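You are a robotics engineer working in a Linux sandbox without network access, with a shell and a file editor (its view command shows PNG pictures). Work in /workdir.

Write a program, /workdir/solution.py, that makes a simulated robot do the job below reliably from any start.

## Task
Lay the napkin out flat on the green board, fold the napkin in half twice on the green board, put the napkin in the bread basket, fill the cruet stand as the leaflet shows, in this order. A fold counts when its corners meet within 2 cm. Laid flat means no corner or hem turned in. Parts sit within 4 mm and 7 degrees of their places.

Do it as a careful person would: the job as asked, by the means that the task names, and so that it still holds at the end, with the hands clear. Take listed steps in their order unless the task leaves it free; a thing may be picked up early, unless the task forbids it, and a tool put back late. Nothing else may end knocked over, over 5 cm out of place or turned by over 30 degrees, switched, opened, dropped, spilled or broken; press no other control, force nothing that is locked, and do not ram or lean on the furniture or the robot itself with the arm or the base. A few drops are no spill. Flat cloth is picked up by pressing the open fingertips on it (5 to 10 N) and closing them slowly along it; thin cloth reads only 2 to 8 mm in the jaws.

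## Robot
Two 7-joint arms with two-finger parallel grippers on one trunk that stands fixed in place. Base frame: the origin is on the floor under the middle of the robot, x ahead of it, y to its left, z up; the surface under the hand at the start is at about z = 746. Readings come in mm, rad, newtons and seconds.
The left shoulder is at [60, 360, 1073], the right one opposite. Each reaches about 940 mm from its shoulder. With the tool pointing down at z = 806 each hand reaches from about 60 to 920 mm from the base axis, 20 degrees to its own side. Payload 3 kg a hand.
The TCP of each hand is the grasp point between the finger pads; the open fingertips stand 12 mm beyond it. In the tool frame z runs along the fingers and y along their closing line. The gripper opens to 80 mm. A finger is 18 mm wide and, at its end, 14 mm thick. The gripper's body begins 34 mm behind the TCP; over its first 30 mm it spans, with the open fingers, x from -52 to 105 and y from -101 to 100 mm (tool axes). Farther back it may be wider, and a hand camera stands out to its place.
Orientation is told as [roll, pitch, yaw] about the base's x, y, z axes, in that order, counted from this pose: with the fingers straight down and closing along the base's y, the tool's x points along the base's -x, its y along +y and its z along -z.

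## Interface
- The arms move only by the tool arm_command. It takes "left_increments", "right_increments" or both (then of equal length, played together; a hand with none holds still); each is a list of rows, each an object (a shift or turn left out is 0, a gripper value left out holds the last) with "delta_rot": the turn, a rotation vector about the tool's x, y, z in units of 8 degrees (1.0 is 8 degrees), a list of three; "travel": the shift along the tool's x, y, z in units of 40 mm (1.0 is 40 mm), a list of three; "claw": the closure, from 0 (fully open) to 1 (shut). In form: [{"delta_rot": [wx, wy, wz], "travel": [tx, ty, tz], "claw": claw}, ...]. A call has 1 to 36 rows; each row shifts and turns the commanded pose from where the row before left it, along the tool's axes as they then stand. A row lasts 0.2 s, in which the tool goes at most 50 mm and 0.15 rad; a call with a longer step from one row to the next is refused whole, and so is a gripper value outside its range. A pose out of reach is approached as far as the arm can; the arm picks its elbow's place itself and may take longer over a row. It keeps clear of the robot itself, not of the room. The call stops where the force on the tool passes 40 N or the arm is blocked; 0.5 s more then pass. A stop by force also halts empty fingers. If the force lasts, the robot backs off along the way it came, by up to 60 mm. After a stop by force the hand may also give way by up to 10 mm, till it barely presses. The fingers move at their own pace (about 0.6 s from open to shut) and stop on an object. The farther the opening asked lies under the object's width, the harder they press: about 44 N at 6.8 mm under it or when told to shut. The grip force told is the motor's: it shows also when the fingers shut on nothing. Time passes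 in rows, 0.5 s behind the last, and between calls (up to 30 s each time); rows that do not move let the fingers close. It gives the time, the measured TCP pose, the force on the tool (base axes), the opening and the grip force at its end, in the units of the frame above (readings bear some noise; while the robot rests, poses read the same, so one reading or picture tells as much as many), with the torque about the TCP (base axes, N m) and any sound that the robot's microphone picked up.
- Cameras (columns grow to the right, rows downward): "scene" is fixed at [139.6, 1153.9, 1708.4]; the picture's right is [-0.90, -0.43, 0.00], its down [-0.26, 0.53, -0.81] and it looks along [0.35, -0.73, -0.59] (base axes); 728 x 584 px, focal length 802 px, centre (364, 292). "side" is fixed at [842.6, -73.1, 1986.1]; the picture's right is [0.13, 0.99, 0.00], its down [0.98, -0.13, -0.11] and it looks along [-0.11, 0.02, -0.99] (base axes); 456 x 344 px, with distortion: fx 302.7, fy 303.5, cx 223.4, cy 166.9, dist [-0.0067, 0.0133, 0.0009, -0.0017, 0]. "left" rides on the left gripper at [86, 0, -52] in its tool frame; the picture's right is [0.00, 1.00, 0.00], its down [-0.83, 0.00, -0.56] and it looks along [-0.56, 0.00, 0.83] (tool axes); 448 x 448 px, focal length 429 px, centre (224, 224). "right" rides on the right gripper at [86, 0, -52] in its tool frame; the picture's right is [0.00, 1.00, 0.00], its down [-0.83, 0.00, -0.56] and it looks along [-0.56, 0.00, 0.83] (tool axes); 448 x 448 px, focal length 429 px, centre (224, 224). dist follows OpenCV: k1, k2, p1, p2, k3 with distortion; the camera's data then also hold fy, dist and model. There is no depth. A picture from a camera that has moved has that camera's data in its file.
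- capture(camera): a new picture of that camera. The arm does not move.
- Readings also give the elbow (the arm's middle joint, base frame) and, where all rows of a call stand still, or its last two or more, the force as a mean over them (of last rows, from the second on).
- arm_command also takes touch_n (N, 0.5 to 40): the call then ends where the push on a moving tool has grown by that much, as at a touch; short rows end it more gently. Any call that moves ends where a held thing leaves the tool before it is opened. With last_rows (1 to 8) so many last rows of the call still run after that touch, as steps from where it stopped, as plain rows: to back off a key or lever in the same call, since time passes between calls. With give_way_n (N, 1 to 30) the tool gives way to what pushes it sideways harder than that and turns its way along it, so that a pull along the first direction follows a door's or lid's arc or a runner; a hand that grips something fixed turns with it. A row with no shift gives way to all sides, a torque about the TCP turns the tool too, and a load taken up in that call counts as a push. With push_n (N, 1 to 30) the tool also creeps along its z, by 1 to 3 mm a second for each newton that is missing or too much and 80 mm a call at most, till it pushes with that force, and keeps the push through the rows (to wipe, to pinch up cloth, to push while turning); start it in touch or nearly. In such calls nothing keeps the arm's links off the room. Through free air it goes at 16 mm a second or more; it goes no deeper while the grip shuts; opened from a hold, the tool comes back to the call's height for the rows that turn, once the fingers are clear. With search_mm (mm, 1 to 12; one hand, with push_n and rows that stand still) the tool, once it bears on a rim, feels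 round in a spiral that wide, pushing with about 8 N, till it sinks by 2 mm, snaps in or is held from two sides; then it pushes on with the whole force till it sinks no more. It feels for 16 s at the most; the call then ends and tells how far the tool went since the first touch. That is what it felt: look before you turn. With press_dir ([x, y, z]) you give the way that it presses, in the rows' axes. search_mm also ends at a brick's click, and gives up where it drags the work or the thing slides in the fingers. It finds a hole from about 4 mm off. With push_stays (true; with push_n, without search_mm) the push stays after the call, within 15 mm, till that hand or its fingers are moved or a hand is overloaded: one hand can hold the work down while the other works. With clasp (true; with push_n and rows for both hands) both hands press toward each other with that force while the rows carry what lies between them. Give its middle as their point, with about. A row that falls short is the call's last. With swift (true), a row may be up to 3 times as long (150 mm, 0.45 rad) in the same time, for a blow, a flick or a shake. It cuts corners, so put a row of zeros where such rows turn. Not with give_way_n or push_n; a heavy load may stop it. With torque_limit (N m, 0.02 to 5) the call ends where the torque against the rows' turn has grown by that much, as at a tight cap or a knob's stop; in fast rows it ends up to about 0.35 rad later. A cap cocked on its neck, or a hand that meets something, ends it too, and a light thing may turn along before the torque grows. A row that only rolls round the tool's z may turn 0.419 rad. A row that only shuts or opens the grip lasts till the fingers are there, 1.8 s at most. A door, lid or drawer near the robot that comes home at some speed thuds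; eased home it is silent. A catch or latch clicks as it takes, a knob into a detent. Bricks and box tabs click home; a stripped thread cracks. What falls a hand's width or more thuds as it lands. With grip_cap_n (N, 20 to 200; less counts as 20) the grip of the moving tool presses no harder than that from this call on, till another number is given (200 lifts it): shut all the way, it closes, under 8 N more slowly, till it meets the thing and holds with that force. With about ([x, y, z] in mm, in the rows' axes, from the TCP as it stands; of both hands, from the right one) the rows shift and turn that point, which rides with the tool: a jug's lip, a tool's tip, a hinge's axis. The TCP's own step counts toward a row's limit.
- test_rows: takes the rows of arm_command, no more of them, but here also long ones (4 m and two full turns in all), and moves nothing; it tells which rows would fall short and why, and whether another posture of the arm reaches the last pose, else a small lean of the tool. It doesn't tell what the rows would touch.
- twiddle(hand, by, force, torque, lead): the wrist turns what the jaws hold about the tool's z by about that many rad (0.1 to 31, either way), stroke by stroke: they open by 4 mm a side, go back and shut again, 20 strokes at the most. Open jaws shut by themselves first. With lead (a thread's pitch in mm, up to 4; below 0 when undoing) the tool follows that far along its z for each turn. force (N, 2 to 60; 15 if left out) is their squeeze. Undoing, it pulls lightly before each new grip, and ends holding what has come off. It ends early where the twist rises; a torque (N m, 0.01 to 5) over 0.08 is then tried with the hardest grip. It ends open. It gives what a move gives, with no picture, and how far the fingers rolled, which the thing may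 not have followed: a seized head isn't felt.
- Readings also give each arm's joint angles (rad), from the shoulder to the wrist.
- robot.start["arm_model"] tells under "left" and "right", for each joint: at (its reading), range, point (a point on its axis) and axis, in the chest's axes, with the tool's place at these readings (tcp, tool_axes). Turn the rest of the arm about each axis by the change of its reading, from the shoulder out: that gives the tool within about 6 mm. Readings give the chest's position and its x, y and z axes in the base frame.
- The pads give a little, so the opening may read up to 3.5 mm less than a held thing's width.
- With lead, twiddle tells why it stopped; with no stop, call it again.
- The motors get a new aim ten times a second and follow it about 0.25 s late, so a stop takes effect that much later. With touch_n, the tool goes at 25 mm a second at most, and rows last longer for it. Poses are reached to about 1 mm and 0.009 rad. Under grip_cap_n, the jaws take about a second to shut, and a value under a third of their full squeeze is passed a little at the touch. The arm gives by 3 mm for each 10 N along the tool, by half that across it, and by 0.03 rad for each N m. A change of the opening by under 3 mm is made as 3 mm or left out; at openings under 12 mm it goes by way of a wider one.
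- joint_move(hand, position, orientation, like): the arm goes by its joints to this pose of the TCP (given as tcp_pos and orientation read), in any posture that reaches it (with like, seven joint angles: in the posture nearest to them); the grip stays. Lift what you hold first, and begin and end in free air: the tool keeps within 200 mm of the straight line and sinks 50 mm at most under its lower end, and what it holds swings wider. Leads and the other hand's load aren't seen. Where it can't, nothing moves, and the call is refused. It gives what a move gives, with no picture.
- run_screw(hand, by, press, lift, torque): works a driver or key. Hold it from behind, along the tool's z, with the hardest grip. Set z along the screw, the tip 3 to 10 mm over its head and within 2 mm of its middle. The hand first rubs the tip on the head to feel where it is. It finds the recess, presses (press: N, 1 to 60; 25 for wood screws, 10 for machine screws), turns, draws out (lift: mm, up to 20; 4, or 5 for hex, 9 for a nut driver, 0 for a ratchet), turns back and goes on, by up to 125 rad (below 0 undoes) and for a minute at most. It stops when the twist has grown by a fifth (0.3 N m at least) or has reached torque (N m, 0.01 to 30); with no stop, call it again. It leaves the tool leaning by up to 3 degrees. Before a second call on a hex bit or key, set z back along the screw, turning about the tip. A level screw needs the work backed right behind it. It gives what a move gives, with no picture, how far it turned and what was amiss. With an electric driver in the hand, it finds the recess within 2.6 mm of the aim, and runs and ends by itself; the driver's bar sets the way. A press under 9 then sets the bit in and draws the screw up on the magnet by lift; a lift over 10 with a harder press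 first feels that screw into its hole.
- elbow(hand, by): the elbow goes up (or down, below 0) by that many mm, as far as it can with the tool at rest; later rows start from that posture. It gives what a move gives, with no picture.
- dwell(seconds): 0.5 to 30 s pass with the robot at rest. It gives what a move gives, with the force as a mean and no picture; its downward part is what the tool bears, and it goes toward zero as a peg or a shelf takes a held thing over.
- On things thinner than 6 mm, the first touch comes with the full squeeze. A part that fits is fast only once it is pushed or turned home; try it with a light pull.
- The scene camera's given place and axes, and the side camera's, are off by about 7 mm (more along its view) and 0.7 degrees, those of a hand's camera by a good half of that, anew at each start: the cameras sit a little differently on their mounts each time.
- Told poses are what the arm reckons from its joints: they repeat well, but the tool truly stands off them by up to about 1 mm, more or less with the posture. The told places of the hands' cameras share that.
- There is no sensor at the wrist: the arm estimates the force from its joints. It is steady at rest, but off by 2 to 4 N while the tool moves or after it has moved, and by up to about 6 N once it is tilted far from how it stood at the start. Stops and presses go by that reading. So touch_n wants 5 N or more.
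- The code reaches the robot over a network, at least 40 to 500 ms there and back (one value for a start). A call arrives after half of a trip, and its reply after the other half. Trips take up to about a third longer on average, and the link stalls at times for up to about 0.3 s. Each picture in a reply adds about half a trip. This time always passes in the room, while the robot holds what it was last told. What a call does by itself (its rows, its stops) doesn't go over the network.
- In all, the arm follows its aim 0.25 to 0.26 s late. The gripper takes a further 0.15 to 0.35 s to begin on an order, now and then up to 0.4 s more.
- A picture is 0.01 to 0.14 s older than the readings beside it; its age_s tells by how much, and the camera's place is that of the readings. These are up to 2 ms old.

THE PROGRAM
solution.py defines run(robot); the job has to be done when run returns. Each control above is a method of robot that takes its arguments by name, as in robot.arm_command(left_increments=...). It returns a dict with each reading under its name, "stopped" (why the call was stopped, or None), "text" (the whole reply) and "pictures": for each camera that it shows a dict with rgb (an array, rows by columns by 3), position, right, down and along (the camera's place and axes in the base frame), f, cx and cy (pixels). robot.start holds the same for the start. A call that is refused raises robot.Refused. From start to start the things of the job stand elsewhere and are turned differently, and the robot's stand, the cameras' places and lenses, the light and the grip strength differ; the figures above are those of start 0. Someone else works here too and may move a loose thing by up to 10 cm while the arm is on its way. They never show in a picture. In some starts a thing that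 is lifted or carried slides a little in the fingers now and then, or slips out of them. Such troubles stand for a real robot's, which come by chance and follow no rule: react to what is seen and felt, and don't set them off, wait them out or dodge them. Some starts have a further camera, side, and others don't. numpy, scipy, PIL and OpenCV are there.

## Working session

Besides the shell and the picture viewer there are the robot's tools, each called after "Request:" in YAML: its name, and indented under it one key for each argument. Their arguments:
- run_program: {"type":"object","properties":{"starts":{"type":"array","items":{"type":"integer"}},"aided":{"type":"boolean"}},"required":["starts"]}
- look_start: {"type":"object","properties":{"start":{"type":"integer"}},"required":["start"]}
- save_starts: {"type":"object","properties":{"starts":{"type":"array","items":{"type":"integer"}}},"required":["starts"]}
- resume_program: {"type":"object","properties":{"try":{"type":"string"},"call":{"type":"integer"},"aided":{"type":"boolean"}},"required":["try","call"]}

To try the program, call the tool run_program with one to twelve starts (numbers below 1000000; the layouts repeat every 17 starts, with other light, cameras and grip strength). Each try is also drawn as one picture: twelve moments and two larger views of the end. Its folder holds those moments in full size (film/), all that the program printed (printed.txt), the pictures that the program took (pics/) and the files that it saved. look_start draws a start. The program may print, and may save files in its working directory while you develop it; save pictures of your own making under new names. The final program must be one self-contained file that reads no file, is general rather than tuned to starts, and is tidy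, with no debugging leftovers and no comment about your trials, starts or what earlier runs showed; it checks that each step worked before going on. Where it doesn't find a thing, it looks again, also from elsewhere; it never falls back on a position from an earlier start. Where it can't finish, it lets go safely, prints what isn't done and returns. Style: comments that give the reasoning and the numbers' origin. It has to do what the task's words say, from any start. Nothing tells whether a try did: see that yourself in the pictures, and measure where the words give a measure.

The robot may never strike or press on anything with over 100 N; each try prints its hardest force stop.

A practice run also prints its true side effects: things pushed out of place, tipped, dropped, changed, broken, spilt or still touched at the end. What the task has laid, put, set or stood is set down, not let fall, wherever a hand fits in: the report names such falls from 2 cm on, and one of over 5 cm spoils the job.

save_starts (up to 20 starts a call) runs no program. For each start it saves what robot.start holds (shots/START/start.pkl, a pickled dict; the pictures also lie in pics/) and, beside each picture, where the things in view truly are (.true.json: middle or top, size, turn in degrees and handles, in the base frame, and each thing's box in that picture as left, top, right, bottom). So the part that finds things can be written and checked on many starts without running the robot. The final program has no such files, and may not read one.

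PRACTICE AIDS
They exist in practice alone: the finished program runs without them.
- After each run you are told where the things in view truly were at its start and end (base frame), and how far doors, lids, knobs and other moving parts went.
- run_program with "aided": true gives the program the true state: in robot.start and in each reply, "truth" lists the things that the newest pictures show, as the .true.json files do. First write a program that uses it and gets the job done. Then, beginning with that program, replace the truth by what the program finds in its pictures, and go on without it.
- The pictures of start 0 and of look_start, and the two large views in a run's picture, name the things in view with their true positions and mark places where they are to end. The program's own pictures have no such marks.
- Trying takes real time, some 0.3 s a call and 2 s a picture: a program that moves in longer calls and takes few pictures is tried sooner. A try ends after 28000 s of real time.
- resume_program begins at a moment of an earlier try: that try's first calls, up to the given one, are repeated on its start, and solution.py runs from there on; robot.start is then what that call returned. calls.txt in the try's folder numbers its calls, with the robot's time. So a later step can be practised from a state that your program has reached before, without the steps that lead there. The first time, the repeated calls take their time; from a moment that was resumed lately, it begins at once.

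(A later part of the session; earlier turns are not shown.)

```bash
cd /workdir && cat src/b_camera.py src/d_room.py
```

```text
# ----------------------------------------------------------------------------- cameras

CAMERA_AT = np.array([86.0, 0.0, -52.0])    # on the hand, in tool axes
CAMERA_TILT = 34.3                          # degrees between its view and the fingers


def camera_pose(target, distance, yaw, slant=0.0):
    """The pose that sees a point from that far, from straight above or slanted forward by some degrees."""
    p = pose((0, 0), 0, yaw, heading(yaw) * (slant - CAMERA_TILT))
    along = np.r_[heading(yaw) * math.sin(math.radians(slant)), -math.cos(math.radians(slant))]
    p[:3] = np.asarray(target, float) - along * distance - axes(p) @ CAMERA_AT
    return p


def on_level(xy, z):
    xy = np.asarray(xy, float)
    return np.concatenate([xy, np.broadcast_to(z, xy.shape[:-1])[..., None]], -1)


def sample(image, pixels):
    """Bilinear values of an image at an array of (column, row) places."""
    where = [pixels[..., 1], pixels[..., 0]]
    if image.ndim == 2:
        return ndimage.map_coordinates(image.astype(np.float32), where, order=1, mode="nearest")
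    return np.stack([sample(image[..., k], pixels) for k in range(image.shape[2])], -1)


def redness(rgb):
    """About -0.2 on the board, 0.1 on the table and on white checks, 0.55 on red checks."""
    rgb = np.asarray(rgb, np.float32)
    return (rgb[..., 0] - rgb[..., 1]) / (rgb[..., 0] + rgb[..., 1] + 8)


def is_green(rgb):
    """The board's green; the oil is a yellow green with as much red in it as green."""
    rgb = np.asarray(rgb, np.float32)
    return (redness(rgb) < -0.09) & (rgb[..., 2] > 0.4 * rgb[..., 1]) & (rgb[..., 2] < 0.97 * rgb[..., 1])


def disc(radius):
    size = 2 * round(radius) + 1
    return cv2.getStructuringElement(cv2.MORPH_ELLIPSE, (size, size))


def opened(mask, radius):
    return cv2.morphologyEx(mask.astype(np.uint8), cv2.MORPH_OPEN, disc(radius)) > 0


def closed(mask, radius):
    return cv2.morphologyEx(mask.astype(np.uint8), cv2.MORPH_CLOSE, disc(radius)) > 0


def grown(mask, radius):
    return cv2.dilate(mask.astype(np.uint8), disc(radius)) > 0


def largest(mask):
    labels, count = ndimage.label(mask)
    return labels == 1 + np.argmax(np.bincount(labels.ravel())[1:]) if count else mask


class View:
    """A picture with its pinhole camera. `seen` leaves out what the hand's own fingers cover."""

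    def __init__(self, picture, mount=np.zeros(6), opening=None):
        self.rgb = np.asarray(picture["rgb"])
        self.focal = picture["f"]
        self.centre = np.array([picture["cx"], picture["cy"]]) - 0.5
        self.told_position = np.array(picture["position"], float)
        self.told_frame = np.column_stack([picture[k] for k in ("right", "down", "along")])
        self.correct(mount)
        self.seen = np.ones(self.rgb.shape[:2], bool)
        if opening is not None:
            # The fingertips are about 100 mm from the lens and show below row 335 of 448.
            rows, columns = np.indices(self.seen.shape)
            aside = np.abs(columns - self.centre[0]) / self.focal * 100 - opening / 2
            self.seen = (rows < 0.72 * len(rows)) | (aside < -12) | (aside > 30)

    def correct(self, mount):
        """Apply the mount's error: a shift (mm) and a turn (degrees), both in the camera's own axes."""
        self.position = self.told_position + self.told_frame @ mount[:3]
        self.frame = self.told_frame @ Rotation.from_rotvec(mount[3:], degrees=True).as_matrix()

    def project(self, points):
        local = (np.asarray(points, float) - self.position) @ self.frame
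        return local[..., :2] / np.maximum(local[..., 2:], 1e-3) * self.focal + self.centre

    def rays(self, pixels):
        flat = (np.asarray(pixels, float) - self.centre) / self.focal
        return np.concatenate([flat, np.ones_like(flat[..., :1])], -1) @ self.frame.T

    def locate(self, pixels, z):
        """Where the pixels' rays meet a level."""
        rays = self.rays(pixels)
        return (self.position + rays * ((z - self.position[2]) / np.minimum(rays[..., 2:], -1e-3)))[..., :2]

    def shows(self, points):
        pixels = np.round(self.project(points)).astype(int)
        inner = np.clip(pixels, 1, np.array(self.seen.shape[::-1]) - 2)
        return (inner == pixels).all(-1) & self.seen[inner[..., 1], inner[..., 0]]

    def hide(self, points):
        """Leave out what a solid with these corner points covers."""
        cover = np.zeros(self.seen.shape, np.uint8)
        cv2.fillConvexPoly(cover, cv2.convexHull(np.clip(self.project(points), -3000, 3000).round().astype(np.int32)), 1)
        self.seen = self.seen & ~grown(cover, 2)

    def colours(self, points):
        return sample(self.rgb, self.project(points))


class Plan:
    """One level of a view, redrawn from straight above: columns along x, rows along y, `scale` pixels a mm."""

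    def __init__(self, view, centre, half, z, scale=1.0):
        self.view, self.origin, self.scale = view, np.subtract(centre, half), scale
        rows, columns = np.indices((round(2 * half * scale),) * 2)
        self.xy = self.origin + np.stack([columns, rows], -1) / scale
        points = on_level(self.xy, z)
        self.rgb = cv2.remap(view.rgb, view.project(points).astype(np.float32), None, cv2.INTER_CUBIC,
                             borderMode=cv2.BORDER_REPLICATE).astype(np.float32)
        self.seen = view.shows(points)

    def at(self, image, xy):
        return sample(image, (np.asarray(xy, float) - self.origin) * self.scale)


# ----------------------------------------------------------------------------- obstacles and paths

BOARD_Z = 746.0             # the top of the board, as the task gives it
TABLE_Z = BOARD_Z - 6       # the board is 6 mm thick
REST = {"left": pose((360, 500), 1090), "right": pose((360, -500), 1090)}


def rotation(degrees):
    return np.column_stack([heading(degrees), heading(degrees + 90)])


def outside(*excess):
    """Signed distance from a solid, given by how far each of its bounds is passed."""
    return np.sqrt(sum(np.maximum(e, 0) ** 2 for e in excess)) + np.minimum(np.maximum.reduce(excess), 0)


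class Block:
    """An upright box that stands on the table."""

    def __init__(self, centre, yaw, half, top):
        self.centre, self.yaw, self.half, self.top = np.array(centre, float), yaw, np.array(half, float), top

    def local(self, points):
        return (np.asarray(points, float)[..., :2] - self.centre) @ rotation(self.yaw)

    def world(self, local):
        return self.centre + np.asarray(local, float) @ rotation(self.yaw).T

    def corners(self):
        return self.world(self.half * [[1, 1], [-1, 1], [-1, -1], [1, -1]])

    def distance(self, points):
        beyond = np.abs(self.local(points)) - self.half
        return outside(beyond[..., 0], beyond[..., 1], points[..., 2] - self.top)


class Post:
    """An upright cylinder that stands on the table."""

    def __init__(self, centre, radius, top):
        self.centre, self.radius, self.top = np.array(centre, float), radius, top

    def distance(self, points):
        return outside(np.linalg.norm(points[..., :2] - self.centre, axis=-1) - self.radius, points[..., 2] - self.top)


class Leaflet:
    """The leaflet, 265 mm high, leans back by 27 degrees from its foot. It stands behind the board's left half."""

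    def __init__(self, board, gap=0.0, turn=0.0):
        self.foot = Block(board.world((board.half[0] + gap, 310)), board.yaw + turn, (0, 0), TABLE_Z)

    def distance(self, points):
        ahead, aside = np.moveaxis(self.foot.local(points), -1, 0)
        face = (points[..., 2] - TABLE_Z) * math.sin(0.45) - ahead * math.cos(0.45)
        return outside(face, -350 - aside, points[..., 2] - (TABLE_Z + 270))


class Planner(Arms):
    """Arms that find their way round what stands on the table, and round each other."""

    def __init__(self, robot):
        super().__init__(robot)
        self.obstacles = []
        self.load = np.zeros((0, 3))    # outline of what is carried, in the tool's axes
        self.held = {}                  # the pinches of the hands that hold the cloth

    def clearance(self, poses, opening, obstacles=None):
        """The least gap between the hand and the room, for each pose. Fingertips may touch the table."""
        points = hand_points(poses, np.vstack([BODY, self.load, finger_points(opening)]))
        gap = points[..., :len(BODY) + len(self.load), 2].min(-1) - BOARD_Z
        for obstacle in self.obstacles if obstacles is None else obstacles:
            gap = np.minimum(gap, obstacle.distance(points).min(-1))
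        return gap

    def passable(self, paths, opening):
        tracks = {}
        for hand in HANDS:
            path = np.vstack([self.aim[hand], *paths.get(hand, [])])
            tracks[hand] = blend(path, np.linspace(0, len(path) - 1, 43))
            if hand in paths:
                gap = self.clearance(tracks[hand], max(opening or 0, self.width(hand)))
                reach = reach_left(hand, tracks[hand])
                if gap.min() < min(15, gap[0] - 1, gap[-1] - 1) or reach.min() < min(5, reach[0] - 1, reach[-1] - 1):
                    return False
        gap = [gap_between_arms(*pair) for pair in zip(tracks["left"][::3], tracks["right"][::3])]
        return min(gap) >= min(20, gap[0] - 1, max(gap[-1] - 1, 0))

    def route(self, goals, opening):
        """The lowest clear way to the goals: straight, in a bow round the shoulder, or up, across and down."""
        ways = [{hand: [goal] for hand, goal in goals.items()}]
        for near in (0.5, 0.8, 0.2):
            ways.append({h: [self.aim[h] + (goal - self.aim[h]) * near + [130, 0, 0, 0, 0, 0], goal] for h, goal in goals.items()})
        # The high ways are drawn in toward the rest if the reach is short.
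        for pull, height in itertools.product((0.0, 0.12, 0.3), (850, 920, 990, 1060, 1130)):
            ways.append({})
            for hand, goal in goals.items():
                ends = [raised(p, max(0.0, height - p[2])) for p in (self.aim[hand], goal)]
                for end in ends:
                    end[:2] += pull * (REST[hand][:2] - end[:2])
                ways[-1][hand] = ends + [goal]
        return next((way for way in ways if self.passable(way, opening)), None)

    def go(self, goals, opening=None, step=45.0):
        """Travel through free air. An empty hand that is in the way goes to its rest first."""
        way = self.route(goals, opening)
        if way is None:
            for hand in sorted(set(HANDS) - set(self.held), key=lambda h: (h in goals, h)):
                aside = self.route({hand: REST[hand]}, None)
                if way is None and aside is not None and not self.move(aside, step):
                    way = self.route(goals, opening)
        return "no clear way" if way is None else self.move(way, step, opening)
```

```bash
cd /workdir && cat src/e_survey.py src/f_napkin.py
```

```text
# ----------------------------------------------------------------------------- board, table and cameras

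BOARD_HALF = np.array([205.0, 210.0])       # the board measures 410 by 420 mm


def enclosing_block(xy, top):
    """The smallest rectangle round some points, with its first axis the one nearer to the base's x."""
    centre, _, angle = cv2.minAreaRect(np.asarray(xy, np.float32))
    block = Block(centre, wrap(angle, 90), (0, 0), top)
    block.half = np.abs(block.local(xy)).max(0)
    return block


def board_in(views, around, half):
    """The rectangle round the largest green patch that the views show together, or None."""
    plans = [Plan(view, around, half, BOARD_Z) for view in views]
    green = np.any([is_green(cv2.blur(plan.rgb, (5, 5))) & plan.seen for plan in plans], 0)
    green = largest(opened(closed(green, 3), 28))
    return enclosing_block(plans[0].xy[green], BOARD_Z) if green.sum() > 150 ** 2 else None


def board_edges(view, board):
    """Pixels where the green ends, searched across the four sides of the expected board."""
    offsets = np.arange(-16, 16.1, 0.5)
    found = []
    for axis, sign in itertools.product((0, 1), (1, -1)):
        local = np.zeros((60, len(offsets), 2))
        local[..., 1 - axis] = np.linspace(-0.94, 0.94, 60)[:, None] * board.half[1 - axis]
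        local[..., axis] = sign * (board.half[axis] + offsets)
        points = on_level(board.world(local), BOARD_Z)
        colours = view.colours(points)
        for line, colour, shown in zip(points, colours, view.shows(points).all(1)):
            green = ndimage.uniform_filter1d(colour[:, 1] - colour[:, 0], 3)
            inside, beyond = np.median(green[:10]), np.median(green[-10:])
            if shown and is_green(colour[:10].mean(0)) and -0.02 < redness(colour[-10:].mean(0)) < 0.2:
                last = np.nonzero(green > (inside + beyond) / 2)[0][-1]
                if last < len(green) - 1:
                    part = (green[last] - (inside + beyond) / 2) / (green[last] - green[last + 1])
                    found.append((*view.project(line[last] + part * (line[last + 1] - line[last])), axis, sign))
    return np.reshape(found, (-1, 4))


def calibrate(views, board):
    """Fit the board and both cameras' mounts to the board's edges, seen by each hand from several sides."""
    def unpack(x):
        return {"left": x[:6], "right": x[6:12]}, Block(x[12:14], x[14], x[15:17], BOARD_Z)

    def beyond(x):
        mounts, block = unpack(x)
        parts = []
        for (hand, view), points in zip(views, edges):
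            view.correct(mounts[hand])
            axis, sign = points[:, 2].astype(int), points[:, 3]
            # The outline is the board's rounded top edge, or its foot where the camera sees that side.
            parts.append(np.minimum(*[sign * block.local(view.locate(points[:, :2], z))[np.arange(len(axis)), axis]
                                      for z in (BOARD_Z - 1, TABLE_Z + 1)]) - block.half[axis])
        return np.concatenate(parts)

    def misfit(x):
        # The mounts are off by some 3 mm (more along the view) and 0.3 degrees. The 50 or so points of an edge
        # share the arm's error of about 0.7 mm, so together they count as one measurement. The board's size
        # tells how far away the cameras are, unless it is plainly another board.
        size = x[15:17] - BOARD_HALF
        return np.r_[x[:12] / np.tile([3, 3, 7, 0.3, 0.3, 0.3], 2), weights * beyond(x) / 0.7 / math.sqrt(50),
                     size / 0.5 * (np.abs(board.half - BOARD_HALF).max() < 8)]

    x = np.r_[np.zeros(12), board.centre, board.yaw, board.half]
    for spread in (10, 3, 2):
        edges = [board_edges(view, unpack(x)[1]) for _, view in views]
        weights = 1 / (1 + (beyond(x) / spread) ** 2)
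        x = optimize.least_squares(misfit, x, x_scale="jac").x
    errors = np.abs(beyond(x))
    if len(errors) < 400 or np.median(errors) > 1.5:
        raise GiveUp("the board's edges do not fit a rectangle")
    return unpack(x)


class Worker(Planner):
    """The arms with their cameras, and what they have found out about the table."""

    def __init__(self, robot):
        super().__init__(robot)
        self.mounts = {hand: np.zeros(6) for hand in HANDS}
        self.board = None
        self.table_edge = -BOARD_HALF[0] - 40      # along the board's first axis

    def surface(self, xy):
        return BOARD_Z if np.all(np.abs(self.board.local(xy)) < self.board.half) else TABLE_Z

    def picture(self, hand):
        return View(self.robot.capture(camera=hand)["pictures"][hand], self.mounts[hand], self.width(hand))

    def look(self, hand, target, distance, yaw, slant=0.0):
        """A picture of a point, from as near to the wished side as the arm gets. Empty hands only."""
        wishes = sorted(itertools.product((0, 20, -20, 45, -45, 90, -90), (0, 8, 16, 24, -8, -16), (1, 0.9, 1.15)),
                        key=lambda w: abs(w[0]) / 3 + abs(w[1]) + 100 * abs(w[2] - 1))
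        poses = np.array([camera_pose(target, distance * far, yaw + turn, slant + more) for turn, more, far in wishes])
        poses = poses[reach_left(hand, poses) > 15]
        for p in poses[self.clearance(poses, 80) > 20][:4]:
            if not self.go({hand: p}, 80) or self.clearance(self.at(hand), 80) > 20 > norm(self.at(hand)[:3] - p[:3]) / 3:
                return self.picture(hand)
        raise GiveUp(f"the {hand} hand finds no place to look from")

    def overview(self):
        """The whole board from straight above; yaw 180 holds the camera out beyond the hand."""
        self.go({"left": REST["left"]})
        return self.look("right", on_level(self.board.world((-15, 0)), BOARD_Z), 500, 180)

    def find_board(self):
        """Roughly from the first pictures, then from above, searching the table if need be."""
        self.obstacles = [Block((700, 0), 0, (450, 900), 900)]
        views = [View(picture, opening=80 if name in HANDS else None) for name, picture in self.robot.start["pictures"].items()]
        guess = board_in(views, (600, 0), 550)
        self.go({"left": REST["left"]})
        for spot in ([guess.centre] if guess else []) + [(600, 0), (600, 300), (600, -300)]:
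            for _ in range(3):
                guess = board_in([self.look("right", on_level(spot, BOARD_Z) - [15, 0, 0], 520, 180)], spot, 400)
                if guess is None:
                    break
                if norm(guess.centre - spot) < 25:
                    return guess
                spot = guess.centre
        raise GiveUp("no green board is to be seen")

    def survey(self):
        self.board = self.find_board()
        self.keep_to_board()
        views = []
        for hand, side in (("right", 1), ("left", -1)):
            for local, distance, yaw, slant in (((-15, 0), 500, 180, 0), ((0, 0), 480, 100, 15), ((0, 0), 520, 15, 25),
                                                ((-165, -165), 240, 45, 15), ((-165, -165), 240, 150, 0)):
                with contextlib.suppress(GiveUp):
                    views.append((hand, self.look(hand, on_level(self.board.world(local), BOARD_Z), distance, yaw * side, slant)))
            self.go({hand: REST[hand]})
        self.mounts, self.board = calibrate(views, self.board)
        self.keep_to_board()

    def keep_to_board(self):
        """Until they are found, bottles (140 mm) may stand anywhere left of the board, and low things right of it."""
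        board = self.board
        self.obstacles = [Block(board.world((0, board.half[1] + 408)), board.yaw, (600, 400), TABLE_Z + 145), Leaflet(board),
                          Block(board.world((0, -board.half[1] - 408)), board.yaw, (600, 400), TABLE_Z + 70)]


# ----------------------------------------------------------------------------- seeing the napkin

SIDE = 334.0            # the napkin is a square of 22 checks ...
CHECK = 14.7
HEM_STRIPE = 5.0        # ... and a narrow stripe along each hem: red on one hem, white on the opposite one
TRUE_CORNER = 0.6       # corners of the napkin score 0.65 to 0.9, the ends of folds mostly under 0.55


def pinkness(rgb):
    """Free of shading and nearly of colour cast: -0.6 on the board, 0 on the table, 0.2 on pink and 0.9 on red checks."""
    return np.log(np.maximum(rgb, 0) + 12) @ np.array([1, -2, 1], np.float32)


class Corner:
    """A tip of the cloth's outline with the two hems that leave it.

    `score` tells how much it looks like one of the napkin's own corners, `red` how many of its hems end in red."""

    def __init__(self, tip, hems, score=0.0, red=None):
        self.tip, self.hems, self.score, self.red = tip, hems, score, red
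        self.inward = unit(hems[0] + hems[1])

    def neighbour_of(self, other):
        return self.red is not None and other.red is not None and abs(self.red - other.red) == 1


class Napkin:
    """The cloth as one picture from above shows it."""

    def __init__(self, view, board):
        self.plan = plan = Plan(view, view.locate(view.centre, BOARD_Z), 360, BOARD_Z + 1)
        self.pink = cv2.GaussianBlur(pinkness(plan.rgb), (0, 0), 0.8)
        local = board.local(plan.xy)
        on_board = np.all(np.abs(local) < board.half - 4, -1)
        # Left of the board stand red bottles. White checks are closed over where they look like the table.
        allowed = plan.seen & (local[..., 1] < board.half[1] + 5)
        coloured = opened((self.pink > 0.14) & allowed, 1)
        plain = on_board & (self.pink > -0.25) & allowed
        cloth = opened(np.where(on_board, closed(plain, 2), closed(coloured | plain, 11)), 3)
        labels, count = ndimage.label(cloth)
        reds = np.bincount(labels[cloth & (self.pink > 0.5)], minlength=count + 1)
        self.mask = ndimage.binary_fill_holes(labels == np.argmax(reds)) & (reds.max() > 300)
        self.area = float(self.mask.sum())
        self.in_view = ndimage.distance_transform_edt(plan.seen)
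        self.cut_off = bool((self.in_view[self.mask] < 4).any())
        if self.area:
            contour = max(cv2.findContours(self.mask.astype(np.uint8), cv2.RETR_EXTERNAL, cv2.CHAIN_APPROX_NONE)[0], key=len)
            self.outline = contour[:, 0] + plan.origin
            self.box = enclosing_block(self.outline, BOARD_Z)

    def tips(self):
        """The places where the outline turns sharply outward."""
        line = self.outline
        arms = [np.roll(line, k, 0) - line for k in (24, -24)]
        turn = np.degrees(np.arctan2(arms[0][:, 0] * arms[1][:, 1] - arms[0][:, 1] * arms[1][:, 0], (arms[0] * arms[1]).sum(1))) % 360
        turn = ndimage.gaussian_filter1d(turn, 2, mode="wrap")
        sharp = (turn == ndimage.minimum_filter1d(turn, 31, mode="wrap")) & (turn < 150)
        sharp &= self.plan.at(self.in_view, line) > 16
        return [Corner(line[i], (unit(arms[0][i]), unit(arms[1][i]))) for i in np.nonzero(sharp)[0]]

    def box_tips(self):
        """For a napkin that lies almost open: where its diagonals leave it, in order round it."""
        ends = self.box.corners()
        tips = [self.outline[np.argmin(np.linalg.norm(self.outline - end, axis=1))] for end in ends]
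        return [Corner(tips[i], (unit(ends[i - 1] - ends[i]), unit(ends[i - 3] - ends[i]))) for i in range(4)]

    def fit_corner(self, near):
        """Lay the checks of a corner, and the bare ground beside it, over a tip in all likely ways."""
        ticks = np.arange(-9.0, 48, 2.4)
        along = np.stack(np.meshgrid(ticks, ticks), -1).reshape(-1, 2)
        along = along[along.sum(1) < 72]
        inside = (along > 0).all(1)
        kinds = list(itertools.product((True, False), repeat=2))
        # Each hem's stripes run beside it, so they change along the other hem.
        odd = np.floor((along[:, ::-1] - HEM_STRIPE) / CHECK) % 2 == 1
        patterns = np.array([np.choose((odd == kind).sum(1), (0.05, 0.25, 1.0)) * inside for kind in kinds])
        patterns -= patterns.mean(1, keepdims=True)
        patterns /= np.linalg.norm(patterns, axis=1, keepdims=True)
        red, sides = np.clip(self.pink, 0, 0.9), np.where(inside, 0.5 / inside.sum(), -0.5 / (~inside).sum())
        tip, angles = near.tip, bearing(near.inward) + np.array([-45, 45])
        for shift, turn in ((3.0, 9.0), (1.5, 4.0), (0.7, 2.0)):
            tips = tip + shift * np.array(list(itertools.product(range(-4, 5), repeat=2)))
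            pairs = angles + turn * np.array(list(itertools.product(range(-2, 3), repeat=2)))
            hems = np.array([[heading(a), heading(b)] for a, b in pairs])
            pixels = np.clip((tips[:, None, None] + along @ hems - self.plan.origin).round().astype(int), 0, len(red) - 1)
            values = red[pixels[..., 1], pixels[..., 0]]
            values -= values.mean(-1, keepdims=True)
            match = values @ patterns.T / (np.linalg.norm(values, axis=-1, keepdims=True) + 0.1)
            outline = 2 * self.mask[pixels[..., 1], pixels[..., 0]] @ sides
            square = 1 - ((pairs[:, 1] - pairs[:, 0] - 90) / 60) ** 2
            scores = match * (np.maximum(outline, 0) * square)[..., None]
            i, j, k = np.unravel_index(np.argmax(scores), scores.shape)
            tip, angles = tips[i], pairs[j]
        if scores[i, j, k] < TRUE_CORNER or self.gap_to_outline(tip) > 9:
            return Corner(near.tip, near.hems, min(scores[i, j, k], TRUE_CORNER - 0.02))
        return Corner(tip, tuple(hems[j]), scores[i, j, k], sum(kinds[k]))

    def gap_to_outline(self, points):
        return np.linalg.norm(np.asarray(points)[..., None, :] - self.outline, axis=-1).min(-1)

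    def dents(self):
        """How far the outline stays inside its enclosing rectangle, at the worst corner and along the worst side."""
        ends = self.box.corners()
        return self.gap_to_outline(ends).max(), self.gap_to_outline(np.linspace(ends, np.roll(ends, 1, 0), 12)[2:-2]).max()

    def is_flat(self):
        return not self.cut_off and self.area > 0.955 * SIDE ** 2 and max(self.dents()) < 17

    def hem_joins(self, a, b):
        """Whether the outline runs straight from one corner to the other, for about the length of a hem."""
        return (0.75 * SIDE < norm(a.tip - b.tip) < 1.05 * SIDE and
                self.gap_to_outline(np.linspace(a.tip, b.tip, 12)).max() < 28)

    def corners(self):
        found = []
        tips = self.box_tips() if self.area > 0.75 * SIDE ** 2 and not self.cut_off else self.tips()
        for corner in sorted(map(self.fit_corner, tips), key=lambda c: -c.score):
            if all(norm(corner.tip - other.tip) > 15 for other in found):
                found.append(corner)
        return found


def find_basket(view):
    """The bread basket, 245 mm square and 40 mm high, is much browner than the table. None if it is not in full view."""
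    plan = Plan(view, view.locate(view.centre, TABLE_Z), 300, TABLE_Z + 38)
    smooth = cv2.blur(plan.rgb, (3, 3))
    logs = np.log(np.maximum(smooth, 0) + 12)
    brown = logs[..., 0] - logs[..., 2]
    table = np.percentile(brown[plan.seen & ~is_green(smooth)], 35)
    mask = (brown > table + 0.25) & (pinkness(smooth) < 0.1) & plan.seen
    mask = largest(opened(ndimage.binary_fill_holes(closed(opened(mask, 2), 3)), 8))
    if mask.sum() < 200 ** 2:
        return None
    basket = enclosing_block(plan.xy[mask], TABLE_Z + 42)
    return basket if np.abs(basket.half - 122).max() < 12 else None
```

```bash
cd /workdir && cat src/g_handle.py src/h_spread.py
```

```text
# ----------------------------------------------------------------------------- laying the napkin flat

PINCH_OPENING = 44.0    # a shorter span of flat cloth does not buckle: the fingers just slide over it
PINCH_OVERLAP = 15.0    # the outer fingertip (14 mm thick) stands wholly on the cloth
FINGERTIP = 13.5        # the TCP's height when the fingertips rest on one layer
OUTWARD = {"left": 1, "right": -1}


def other_hand(hand):
    return HANDS[hand == "left"]


def backed(p, distance):
    """The pose drawn back along its own fingers."""
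    return p - np.r_[axes(p)[:, 2] * distance, 0, 0, 0]


def reaching(hand, p):
    """The pose, leaning as far as it takes to bring the wrist neither too far from the shoulder nor too near."""
    p = p.copy()
    for _ in range(14):
        if -99 < reach_left(hand, p) < 15:
            away = p[:2] - SHOULDER[hand][:2]
            p[4:] += 4 * unit(away) * (1 if norm(away) > 450 else -1)
    return p


class Pinch:
    """Where and how a hand takes a corner: `inward` points from the outer finger to the inner one."""

    def __init__(self, corner, p, inward, cost):
        self.corner, self.pose, self.inward, self.cost = corner, p, inward, cost

    def yaw_for(self, diagonal, turn=0.0):
        """The yaw that points the corner's diagonal along a bearing, once the cloth as a whole has turned."""
        return self.pose[3] + turn + wrap(diagonal - bearing(self.corner.inward) - turn)


class Cloth:
    """Seeing, taking and letting go of the napkin."""

    def __init__(self, worker):
        self.worker, self.board = worker, worker.board
        self.basket = None
        self.missed = []                                # the poses of the pinches that have just failed
        self.place = self.board.world((-80, -350))      # where to look for the napkin first

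    def locate_basket(self):
        worker, board = self.worker, self.board
        worker.keep_to_board()
        for local in ((250, -360), (150, -360), (250, -260), (250, -450), (0, -360), (100, 0)):
            with contextlib.suppress(GiveUp):
                if basket := find_basket(worker.look("right", on_level(board.world(local), TABLE_Z + 20), 500, 170)):
                    self.basket = worker.obstacles[-1] = basket
                    debug("basket", basket.centre, basket.yaw, basket.half)
                    return
        raise GiveUp("the bread basket is not to be seen")

    def see(self):
        """The napkin from above, by a free hand. It is searched for if it is not where it was left."""
        worker = self.worker
        hand = "left" if "right" in worker.held else "right"
        if not worker.held:
            worker.go({"left": REST["left"]})
        for spot in [self.place, *self.board.world([(0, 0), (-80, -350), (200, -360), (-200, -100), (200, 0)])]:
            for _ in range(3):
                try:
                    view = worker.look(hand, on_level(spot - (45, 0), BOARD_Z), 540, -180 * OUTWARD[hand])
                except GiveUp:
                    break
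                for holder in worker.held:
                    view.hide(hand_points(worker.at(holder), BODY[BODY[:, 2] > -125]))
                napkin = Napkin(view, self.board)
                snap(napkin)
                if not napkin.area:
                    break
                self.place = (napkin.outline.min(0) + napkin.outline.max(0)) / 2
                if worker.held or not napkin.cut_off or norm(self.place - spot) < 20:
                    return napkin
                spot = self.place
        raise GiveUp("the napkin is not to be seen")

    def feasible(self, hand, poses, opening):
        good = reach_left(hand, poses) > 10
        if good.any():
            good[good] = self.worker.clearance(poses[good], opening) > 6
        return good

    def uneven(self, xy, inward):
        """The cost of a place where the two fingertips do not stand on one level."""
        tips = [xy + inward * (PINCH_OPENING / 2 + reach) for reach in (0, 12)] + [xy - inward * (PINCH_OPENING / 2 + 12)]
        if min(self.board.local(tip)[0] for tip in tips) < self.worker.table_edge + 3:
            return math.inf
        return 80 * (len({self.worker.surface(tip) for tip in tips}) > 1)

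    def pinches(self, hand, corner):
        """All ways to pinch a corner, the best first: upright and along its diagonal."""
        found = []
        for slant, overlap in [(0, PINCH_OVERLAP / 2)] + [(slant, PINCH_OVERLAP) for slant in (0, 15, -15, 30, -30, 45, -45)]:
            inward = heading(bearing(corner.inward) + slant)
            edge = corner.tip + heading(bearing(inward) - 90) * 20 * slant / 45
            xy = edge + inward * (overlap + PINCH_OPENING / 2)
            cost = 0.5 * abs(slant) + 2 * (PINCH_OVERLAP - overlap) + self.uneven(xy, inward)
            cost += sum(40 * (norm(p[:2] - xy) < 30) + 40 * (norm(p[:2] - xy) < 5) for p in self.missed)
            for half_turns, lean in itertools.product((-2, -1, 0, 1), (0, 8, -8, 16, -16, 24, -24, 32, -32)):
                yaw = wrap(bearing(inward) - 90, 180) + 180 * half_turns
                p = pose(xy, self.worker.surface(xy) + FINGERTIP, yaw, heading(yaw) * lean)
                found.append(Pinch(corner, p, inward, cost + 1.5 * abs(lean)))
        good = self.feasible(hand, np.array([f.pose for f in found]), PINCH_OPENING) & [f.cost < math.inf for f in found]
        return sorted(itertools.compress(found, good), key=lambda f: f.cost)

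    def nearest_pose(self, hand, xy, z, yaw, opening=PINCH_OPENING):
        """The cost and the pose at a point that comes nearest to upright with the wanted yaw."""
        leans = [(0, 0)] + [heading(a) * k for k in (11, 22, 33) for a in range(0, 360, 45)]
        for turns in ((0, 12, -12, 25, -25), (40, -40, 60, -60), (90, -90, 130, -130, 180, -180)):
            found = [(0.5 * abs(turn) + norm(lean), pose(xy, z, yaw + turn, lean)) for turn in turns for lean in leans]
            good = self.feasible(hand, np.array([p for _, p in found]), opening)
            if good.any():
                return min(itertools.compress(found, good), key=lambda f: f[0])
        return math.inf, None

    def holding(self, hand):
        """One layer reads 1.5 mm in the jaws, empty jaws read nothing."""
        return 0.5 < self.worker.width(hand) < 25

    def take(self, pinches, one_layer):
        """Press the fingertips on and close them. The tools follow, so that the inner fingers stay put."""
        worker = self.worker
        if stopped := (worker.go({h: backed(p.pose, 60) for h, p in pinches.items()}, PINCH_OPENING) or
                       worker.move({h: backed(p.pose, 4) for h, p in pinches.items()}, step=15)):
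            debug("take stopped", stopped, {h: p.pose for h, p in pinches.items()})
            self.missed += [p.pose for p in pinches.values()]
            worker.move({h: backed(worker.aim[h], 50) for h in pinches}, step=20)
            return
        worker.grip(pinches, [PINCH_OPENING] * 9, push_n=10, give_way_n=1, grip_cap_n=20)
        rows = {}
        for hand, pinch in pinches.items():
            follow = (axes(pinch.pose).T @ np.r_[pinch.inward, 0] * PINCH_OPENING / 2 / 10 / 40).tolist()
            closing = [{"claw": 1 - w / 80, "travel": follow} for w in np.linspace(PINCH_OPENING, 0, 11)[1:]]
            rows[hand] = closing + [{"claw": 1.0}] * 2
        worker.send(rows, push_n=9)
        for hand in pinches:
            worker.resync(hand)
        worker.held.update(pinches)
        debug("take", {h: (p.corner.tip, p.corner.score, p.pose, worker.width(h)) for h, p in pinches.items()})
        self.play([{h: raised(worker.aim[h], 25) for h in pinches}], 12)
        if len(worker.held) == 2 and one_layer:
            self.release([hand for hand in pinches if worker.width(hand) > 2.7])
        self.missed += [p.pose for hand, p in pinches.items() if hand not in worker.held]

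    def play(self, stations, step=30.0, **options):
        """Move the holding hands through a list of poses. False if one was stopped or has lost the cloth."""
        worker = self.worker
        stopped = worker.move({h: [station[h] for station in stations] for h in stations[0]}, step, **options)
        lost = [hand for hand in worker.held if not self.holding(hand)]
        for hand in lost:
            del worker.held[hand]
        if stopped or lost:
            debug("play", str(stopped)[:60], lost, {h: worker.at(h) for h in stations[0]})
        return not stopped and not lost

    def release(self, hands):
        """Set the fingertips down and open them so that the outer finger strokes the corner out again."""
        worker, rows = self.worker, {}
        if not hands:
            return
        worker.move({h: np.r_[worker.aim[h][:2], worker.surface(worker.aim[h][:2]) + FINGERTIP + 4, worker.aim[h][3:]] for h in hands}, 15)
        for hand in hands:
            pinch = worker.held.pop(hand)
            inward = rotation(worker.aim[hand][3] - pinch.pose[3]) @ pinch.inward
            follow = (axes(worker.aim[hand]).T @ np.r_[-inward, 0] * PINCH_OPENING / 2 / 8 / 40).tolist()
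            opening = [{"claw": 1 - w / 80, "travel": follow} for w in np.linspace(0, PINCH_OPENING, 9)[1:]]
            rows[hand] = [{"claw": 1.0}] * 3 + opening + [{}] * 2
        worker.send(rows, push_n=4)
        for hand in hands:
            worker.resync(hand)
        worker.move({h: backed(worker.aim[h], 60) for h in hands}, 20)


GRIP_SPAN = SIDE - math.sqrt(2) * (PINCH_OPENING + PINCH_OVERLAP)   # between hands that hold the ends of a hem
ROUNDS = 11


class Spreader(Cloth):
    """Hung from two neighbouring corners and dragged down over the board, the napkin lies flat.

    Hung from one point, its lowest tip is a corner. Hung from two opposite corners, it shows the others."""

    def trail(self, hand):
        """Let the cloth hang from one hand, draw it out across the board and keep hold of it."""
        worker, side, length = self.worker, OUTWARD[hand], math.sqrt(2) * SIDE - 25
        end = self.board.world((-100, 120 if hand == "left" else -390))
        yaw = worker.held[hand].yaw_for(self.board.yaw - 90 * side, worker.aim[hand][3] - worker.held[hand].pose[3])
        _, last = self.nearest_pose(hand, end, BOARD_Z + 30, yaw)
        if last is None:
            return self.release([hand])
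        worker.go({other_hand(hand): REST[other_hand(hand)]})
        back = heading(self.board.yaw - 90 * side)
        stations = [reaching(hand, pose(self.place, BOARD_Z + length - 100, (worker.aim[hand][3] + last[3]) / 2))]
        room = next((part for part in (1, 0.85, 0.7, 0.55) if
                     norm(reaching(hand, pose(end + back * 520 * part, BOARD_Z + length + 25, last[3]))[4:]) < 45), 0.4)
        stations += [reaching(hand, pose(end + back * far * room, BOARD_Z + high, last[3]))
                     for far, high in ((520, length + 25), (470, length - 25), (320, length - 120), (160, 160), (50, 50))]
        self.place = end + back * 250
        debug("trail", hand, last, worker.passable({hand: stations + [last]}, 0))
        if not self.play([{hand: p} for p in stations + [last]]) and hand in worker.held:
            self.release([hand])

    def ends(self, pinches, places, span, cloth_side):
        """Cost and poses at the end of a drag that leaves the cloth beyond the hands (1) or before them (-1)."""
        turn = wrap(self.board.yaw + 90 - bearing(places["left"] - places["right"]))
        cost, poses = 0.0, {}
        for hand, pinch in pinches.items():
            side, grown_by = OUTWARD[hand], places.get(hand + " turned", 0.0)
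            diagonal = self.board.yaw - side * (90 if span > SIDE else 90 - 45 * cloth_side)
            xy = self.board.world((-150 if cloth_side > 0 else 125, side * span / 2 - max(15, span / 2 - 105)))
            more, poses[hand] = self.nearest_pose(hand, xy, BOARD_Z + FINGERTIP + 5, pinch.yaw_for(diagonal, turn + grown_by))
            cost += more
        return cost if cost < math.inf and gap_between_arms(poses["left"], poses["right"]) > 5 else math.inf, poses

    def natural_side(self, pinches):
        """The side on which the cloth must lie if the corners are to stay face up."""
        line = unit(pinches["left"].corner.tip - pinches["right"].corner.tip)
        lies = sum(p.corner.inward @ (line[1], -line[0]) for p in pinches.values())
        return 1 if lies > 0.9 and not self.worker.held else -1

    def plan_pair(self, corners):
        """The cost and the best pinches for two corners, given by hand. A hand that holds one keeps it."""
        worker = self.worker
        options = {h: [worker.held[h]] if h in worker.held else self.pinches(h, corners[h])[:10] for h in HANDS}
        places = {h: worker.aim[h][:2] if h in worker.held else corners[h].tip for h in HANDS}
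        if abs(wrap(bearing(places["left"] - places["right"]) - 90)) > 115:
            return math.inf, None
        best, tried = (math.inf, None), 0
        for pair in sorted(itertools.product(options["left"], options["right"]), key=lambda pair: pair[0].cost + pair[1].cost):
            pinches = dict(zip(HANDS, pair))
            if tried < 8 and gap_between_arms(*[worker.aim[h] if h in worker.held else pinches[h].pose for h in HANDS]) > 10:
                tried += 1
                side = self.natural_side(pinches)
                cost = pair[0].cost + pair[1].cost + self.ends(pinches, places, GRIP_SPAN, side)[0] + 15 * (side > 0)
                best = min(best, (cost, pinches), key=lambda b: b[0])
        return best

    def swing(self, goal):
        """Stations that bring both hands to their goals without changing the distance between them."""
        start = self.worker.aim
        span, line = norm(start["left"][:2] - start["right"][:2]), bearing(start["left"] - start["right"])
        turn = wrap(bearing(goal["left"] - goal["right"]) - line)
        stations = []
        for part in np.linspace(0, 1, 7)[1:]:
            station = {h: start[h] + (goal[h] - start[h]) * part for h in HANDS}
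            middle = (station["left"][:2] + station["right"][:2]) / 2
            for hand, p in station.items():
                p[:2] = middle + OUTWARD[hand] * span / 2 * heading(line + turn * part)
                p[2] = start[hand][2] + (goal[hand][2] - start[hand][2]) * math.sqrt(part)
            stations.append({h: reaching(h, p) for h, p in station.items()})
        return stations

    def spread(self, cloth_side):
        """Lift the cloth in both hands, feel how far apart they can go and drag it down. Returns that distance."""
        worker, board = self.worker, self.board
        across, ahead = heading(board.yaw + 90), heading(board.yaw)
        pinches = dict(worker.held)
        places = {h: worker.aim[h][:2] for h in HANDS}
        places.update({h + " turned": worker.aim[h][3] - pinches[h].pose[3] for h in HANDS})
        span = norm(places["left"] - places["right"])
        cost, last = self.ends(pinches, places, max(span, GRIP_SPAN), 1 if span > SIDE else cloth_side)
        if cost == math.inf:
            return None
        hang = {h: pose(board.world((0, OUTWARD[h] * span / 2 - 30)), BOARD_Z + 330, last[h][3]) for h in HANDS}
        stations = self.swing(hang)
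        debug("swing", worker.passable({h: [s[h] for s in stations] for h in HANDS}, 0), last)
        if not self.play(stations):
            return None
        wide = {h: worker.aim[h] + np.r_[across * OUTWARD[h] * (460 - span) / 2, 0, 0, 0, 0] for h in HANDS}
        self.play([wide], 2.5, touch_n=5)
        span = norm(worker.at("left")[:2] - worker.at("right")[:2]) - 10
        cloth_side = 1 if span > SIDE else cloth_side
        debug("span", span + 10, [worker.force(h) for h in HANDS], [worker.width(h) for h in HANDS])
        cost, last = self.ends(pinches, places, span, cloth_side)
        if len(worker.held) < 2 or cost == math.inf:
            return None
        stations = [{h: worker.aim[h] - np.r_[across * OUTWARD[h] * 5, 0, 0, 0, 0] for h in HANDS}]
        over_board = ((185, 325), (160, 275), (70, 215), (-50, 60), (-120, 14))
        over_edge = ((-235, 325), (-280, 250), (-280, 45), (-200, 25), (100, 14))
        for u, high in over_board if cloth_side > 0 else over_edge:
            stations.append({h: reaching(h, np.r_[p[:2] + ahead * (u - board.local(p)[0]), p[2] + high, p[3], p[4:] * (high < 20)])
                             for h, p in last.items()})
        self.place = (last["left"][:2] + last["right"][:2]) / 2 + ahead * cloth_side * (90 if span > SIDE else 125)
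        debug("lay", worker.passable({h: [s[h] for s in stations + [last]] for h in HANDS}, 0), last)
        return span if self.play(stations + [last], 25) else None

    def choose(self, napkin, corners, trailed):
        """What to take next: two corners that are likely to be neighbours, or else the best single one."""
        worker = self.worker
        if worker.held:
            (holder, pinch), = worker.held.items()
            hand = other_hand(holder)

            def worth(corner):
                far = norm(corner.tip - worker.aim[holder][:2])
                fits = corner.neighbour_of(pinch.corner) if pinch.corner.red is not None else corner.red is not None
                return 500 * corner.score + 200 if (fits or not trailed) and 200 < far < SIDE else far
            for corner in sorted(corners, key=worth, reverse=True):
                _, pinches = self.plan_pair({hand: corner})
                if pinches:
                    return {hand: pinches[hand]}
            return None
        pairs = []
        for a, b in itertools.permutations(corners, 2):
            joined = napkin.hem_joins(a, b) and (max(a.score, b.score) > TRUE_CORNER or napkin.area > 0.75 * SIDE ** 2)
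            if joined or a.neighbour_of(b) and norm(a.tip - b.tip) < 1.05 * SIDE:
                cost, pinches = self.plan_pair({"left": a, "right": b})
                pairs.append((cost - 250 * (a.score + b.score) - 40 * joined, pinches))
        cost, pinches = min(pairs, key=lambda pair: pair[0], default=(0, None))
        if pinches:
            return pinches
        singles = []
        for corner, hand in itertools.product(corners, HANDS):
            for pinch in self.pinches(hand, corner)[:4]:
                yaw = pinch.yaw_for(-90 * OUTWARD[hand])
                cost = pinch.cost + abs(yaw + 45 * OUTWARD[hand]) / 5 - 300 * corner.score + 60 * (hand == "left")
                singles.append((cost, {hand: pinch}))
        return min(singles, key=lambda single: single[0], default=(0, None))[1]

    def lay_flat(self):
        worker, trailed = self.worker, False
        for _ in range(ROUNDS):
            napkin = self.see()
            corners = napkin.corners()
            snap(napkin, corners)
            debug("t", worker.now["time"], "area", napkin.area / SIDE ** 2, list(worker.held), [(c.score, c.red) for c in corners[:4]],
                  napkin.box.half * 2, napkin.dents())
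            if not worker.held and napkin.is_flat():
                return napkin
            first = list(worker.held)
            pinches = self.choose(napkin, corners, trailed) if len(self.missed) < 3 or not first else None
            if pinches:
                side = self.natural_side(pinches) if len(pinches) == 2 else -1
                self.take(pinches, one_layer=not trailed and len(self.missed) < 3)
                if len(worker.held) < 2 and (first or len(pinches) == 2 or not worker.held):
                    continue
            elif trailed or not first:
                self.release(first)
                self.missed, trailed = [], False
                continue
            self.missed, trailed = [], False
            if len(worker.held) == 2:
                span = self.spread(side)
                if len(worker.held) == 2:
                    self.release(["right"] if span and span > SIDE else HANDS)
                    continue
            for hand in list(worker.held):
                self.trail(hand)
                trailed = hand in worker.held
        raise GiveUp("the napkin does not lie flat")
```

```bash
cd /workdir && cat dev/dbg.py dev/m1.py dev/m2.py dev/exp.sh dev/log.sh dev/show.sh; cat dev/z3.py
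```

```text
import pickle, time, os
def nap(r,tag=''):
    for t in r.get('truth',[]):
        if t['name']=='napkin':
            print('   NAP',tag,np.array(t['own_corners']).astype(int).tolist(),t['lies_open'],t['top_z']); return np.array(t['own_corners'])
def truth(r,name):
    return next((t for t in r.get('truth',[]) if t['name']==name),None)
class Logged:
    def __init__(s,robot,verbose=True):
        s.r=robot; s.start=robot.start; s.Refused=robot.Refused; s.v=verbose; s.n=0; ARMM.extend([robot.start['arm_model']] if 'arm_model' in robot.start else [])
    def __getattr__(s,name):
        f=getattr(s.r,name)
        def call(**k):
            r=f(**k); s.n+=1; s.last=r
            if name=='arm_command' and s.v:
                hs=[h for h in HANDS if h+'_increments' in k]
                print('  #%d t=%.0f'%(s.n,r['time']),*['%s %s F%s w%.1f'%(h[0],r[h+'_tcp_pos'],r[h+'_ft_force'],r[h+'_grip_width']) for h in hs],{a:b for a,b in k.items() if 'incr' not in a} or '',(r['stopped'] or '')[:110])
            if name=='arm_command' and (r['stopped'] and 'as much as was asked' not in r['stopped'] or 'short' in r['text'] or 'reach' in r['text']):
                debug('  !!',s.n,(r['stopped'] or '').replace('(the readings are from after the stop)','').split(';')[0][11:],[l[:5]+l[l.find('(row'):][:60] for l in r['text'].split('\n') if 'out of reach' in l],'sw',[swivel(r,h) for h in HANDS])
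            return r
        return call

def _fmt(x):
    if isinstance(x,dict): return '{'+' '.join('%s:%s'%(k,_fmt(v)) for k,v in x.items())+'}'
    if isinstance(x,(np.ndarray,list,tuple)): return '['+' '.join(_fmt(v) for v in x)+']'
    if isinstance(x,(float,np.floating)): return ('%.2f'%x if abs(x)<3 else '%.1f'%x if abs(x)<30 else '%.0f'%x)
    return str(x)
LOG=[]
def debug(*a):
    line=' '.join(_fmt(x) for x in a); LOG.append(line)
    with open('debug.txt','a') as f: f.write(line+'\n')
OFFSET=np.zeros(2)
SNAP=[0]; ROBOT=[]
def snap(N,C=None):
    im=np.clip(N.plan.rgb*1.1,0,255).astype(np.uint8).copy(); o=N.plan.origin; I=lambda p:tuple(np.round(p-o).astype(int).tolist())
    if C is None: SNAP[0]+=1
    m=(360,360)
    if N.area:
        cv2.polylines(im,[(N.outline-o).round().astype(np.int32)],True,(0,255,255),1)
        m=np.clip(((N.outline.min(0)+N.outline.max(0))/2-o).astype(int),240,480)
    for c in C or []:
        if c.red is not None:
            for h in c.hems: cv2.line(im,I(c.tip),I(c.tip+h*35),((255,255,255),(255,160,0),(255,0,255))[c.red],2)
        cv2.putText(im,'%d'%(c.score*100),I(c.tip-c.inward*22+(-10,5)),0,.6,(255,255,0) if c.red is not None else (90,140,255),2)
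    t=ROBOT and truth(ROBOT[0].last,'napkin')
    if t:
        for k in t['own_corners']: cv2.circle(im,I(N.plan.view.locate(N.plan.view.project(k),747)),5,(0,60,255),2)
        if C is None: debug('  snap',SNAP[0],'open' if t['lies_open'] else '-',np.array(t['own_corners']),t['top_z'])
    cv2.imwrite('n%02d.png'%SNAP[0],im[m[1]-240:m[1]+240,m[0]-240:m[0]+240,::-1])

def wrist_of(r,h):
    M=ARMM[0][h]; q=np.array(r[h+'_joint angles'])-M['at']; p=np.array(M['point'][5],float)
    for j in (3,2,1,0): o=np.array(M['point'][j]); p=o+Rotation.from_rotvec(np.array(M['axis'][j])*q[j]).apply(p-o)
    return p+[0,0,1073.]
ARMM=[]
def swivel(r,h):
    if not ARMM: return 0
    a=unit(wrist_of(r,h)-SHOULDER[h]); e=np.array(r[h+'_elbow'])-SHOULDER[h]; side=unit(np.cross([0,0,1.],a)); up=np.cross(a,side)
    return round(math.degrees(math.atan2(e@side*OUTWARD[h],e@up)))
def start(robot):
    robot=Logged(robot,0); ROBOT.append(robot); A=Worker(robot); r=robot.capture(camera='scene')
    t=truth(r,'green board') or truth(robot.start,'green board'); A.board=Block((t.get('top') or t['centre'])[:2],0,(205,210),746)
    return robot,A
def closeups(A,N,tag,which=None):
    for i,c in enumerate(N.box_tips()):
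        if which is None and N.fit_corner(c).score>.8: continue
        with contextlib.suppress(GiveUp):
            v=A.look('right',on_level(c.tip+c.inward*15,750),230,wrap(bearing(c.inward)+90-45,180)+45,45)
            cv2.imwrite('c_%s%d.png'%(tag,i),v.rgb[100:330,110:340,::-1])
def run(robot):
    robot,A=start(robot)
    A.obstacles=[Block((700,0),0,(450,900),900)]; A.go({'left':REST['left']})
    C=Spreader(A); C.locate_basket()
    try: N=C.lay_flat(); closeups(A,N,'a')
    except GiveUp as e: debug('GIVEUP',e)
def pin(A,h,xy,inward,op,share,push,n,give=False):
    yaw=wrap(bearing(inward)-90-45,180)+45; p=reaching(h,pose(xy,746+FINGERTIP,yaw))
    A.go({h:backed(p,40)},op); A.move({h:backed(p,4)},15)
    A.grip([h],[op]*9,push_n=push+1,give_way_n=1,grip_cap_n=20)
    f=(axes(p).T@np.r_[inward,0]*op/2/n/40*share).tolist()
    A.send({h:[{'claw':1-w/80,'travel':f} for w in np.linspace(op,0,n+1)[1:]]+[{'claw':1.}]*2},push_n=push,**({'give_way_n':15} if give else {})); A.resync(h); w=A.width(h)
    if w>.5:
        f=(-np.array(f)*n/8).tolist(); A.send({h:[{'claw':1-x/80,'travel':f} for x in np.linspace(0,op,9)[1:]]+[{}]*2},push_n=4); A.resync(h)
    A.move({h:backed(A.aim[h],40)},20); return w
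def run(robot):
    robot,A=start(robot); A.keep_to_board(); A.obstacles.pop(); h='right'
    if not ARMM: ARMM.append(pickle.loads(ARM0))
    for g in (pose((560,-100),1200,0,(20,20)),pose((400,-400),790,180),pose((400,-400),790,0),pose((650,0),800,-60),pose((500,-150),800,150)):
        A.go({h:g}); a=swivel(A.now,h); t=A.now['time']; A.now=robot.elbow(hand=h,by=400); debug('sw',a,swivel(A.now,h),A.now['time']-t,A.at(h)-g,A.now['right_joint angles'])
    debug(A.now['text'][-300:])
    V=[(44,1,9,10),(56,1,9,14),(44,0,9,10),(44,1,15,10),(44,1,5,10),(66,1,9,16)]; k=0
    for rep in range(3):
      for side in range(4):
        for pos in ((-90,0,90)[rep],):
            K=np.array(truth(robot.capture(camera='scene'),'napkin')['own_corners'])[:,:2]
            a,b=K[side],K[(side+1)%4]; m=(a+b)/2; inward=unit(K.mean(0)-m); op,share,push,n=V[k%6]; k+=1
            debug(side,pos,(op,share,push,n),pin(A,h,m+unit(b-a)*pos+inward*(15+op/2),inward,op,share,push,n))
    C=Spreader(A); C.place=A.board.centre; C.see()
#!/bin/bash
# usage: dev/exp.sh file.py  -> solution.py = sources + debug helpers + experiment
cd /workdir; cat src/[a-y]_*.py dev/dbg.py "$@" > solution.py; python3 -m py_compile solution.py
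#!/bin/bash
cd /workdir; for d in runs/$1*; do echo "== $d"; grep -v "snap\|^swing True\|^lay True\|^play stopped in row .* the force on\|^basket\|^trail .*True" $d/debug.txt | sed -E 's/time: .*(left|right) hand (out|kept|stays)/\1 hand \2/; s/ -?0\.00 -?0\.00\]/]/g' | cut -c1-${2:-150}; done
#!/bin/bash
# dev/show.sh run cols size [glob]
cd /workdir; python3 - "$@" <<'P'
import sys,glob,cv2; sys.path.insert(0,'dev'); from tile import tile
run,cols,size,*g=sys.argv[1:]; fs=[f for d in sorted(glob.glob(f'runs/{run}*')) for p in (g or ['n*.png']) for f in sorted(glob.glob(d+'/'+p))]
cv2.imwrite('view/a.png',tile([cv2.imread(f) for f in fs],int(cols),int(size),[f.split('start')[1][:-4] for f in fs]))
P
def run(robot):
    robot=Logged(robot,0); A=Worker(robot)
    A.survey(); debug('t',A.now['time'],A.board.centre)
    C=Cruets(A); C.fill(); debug('t',A.now['time'])
    A.go({'left':REST['left']})
```

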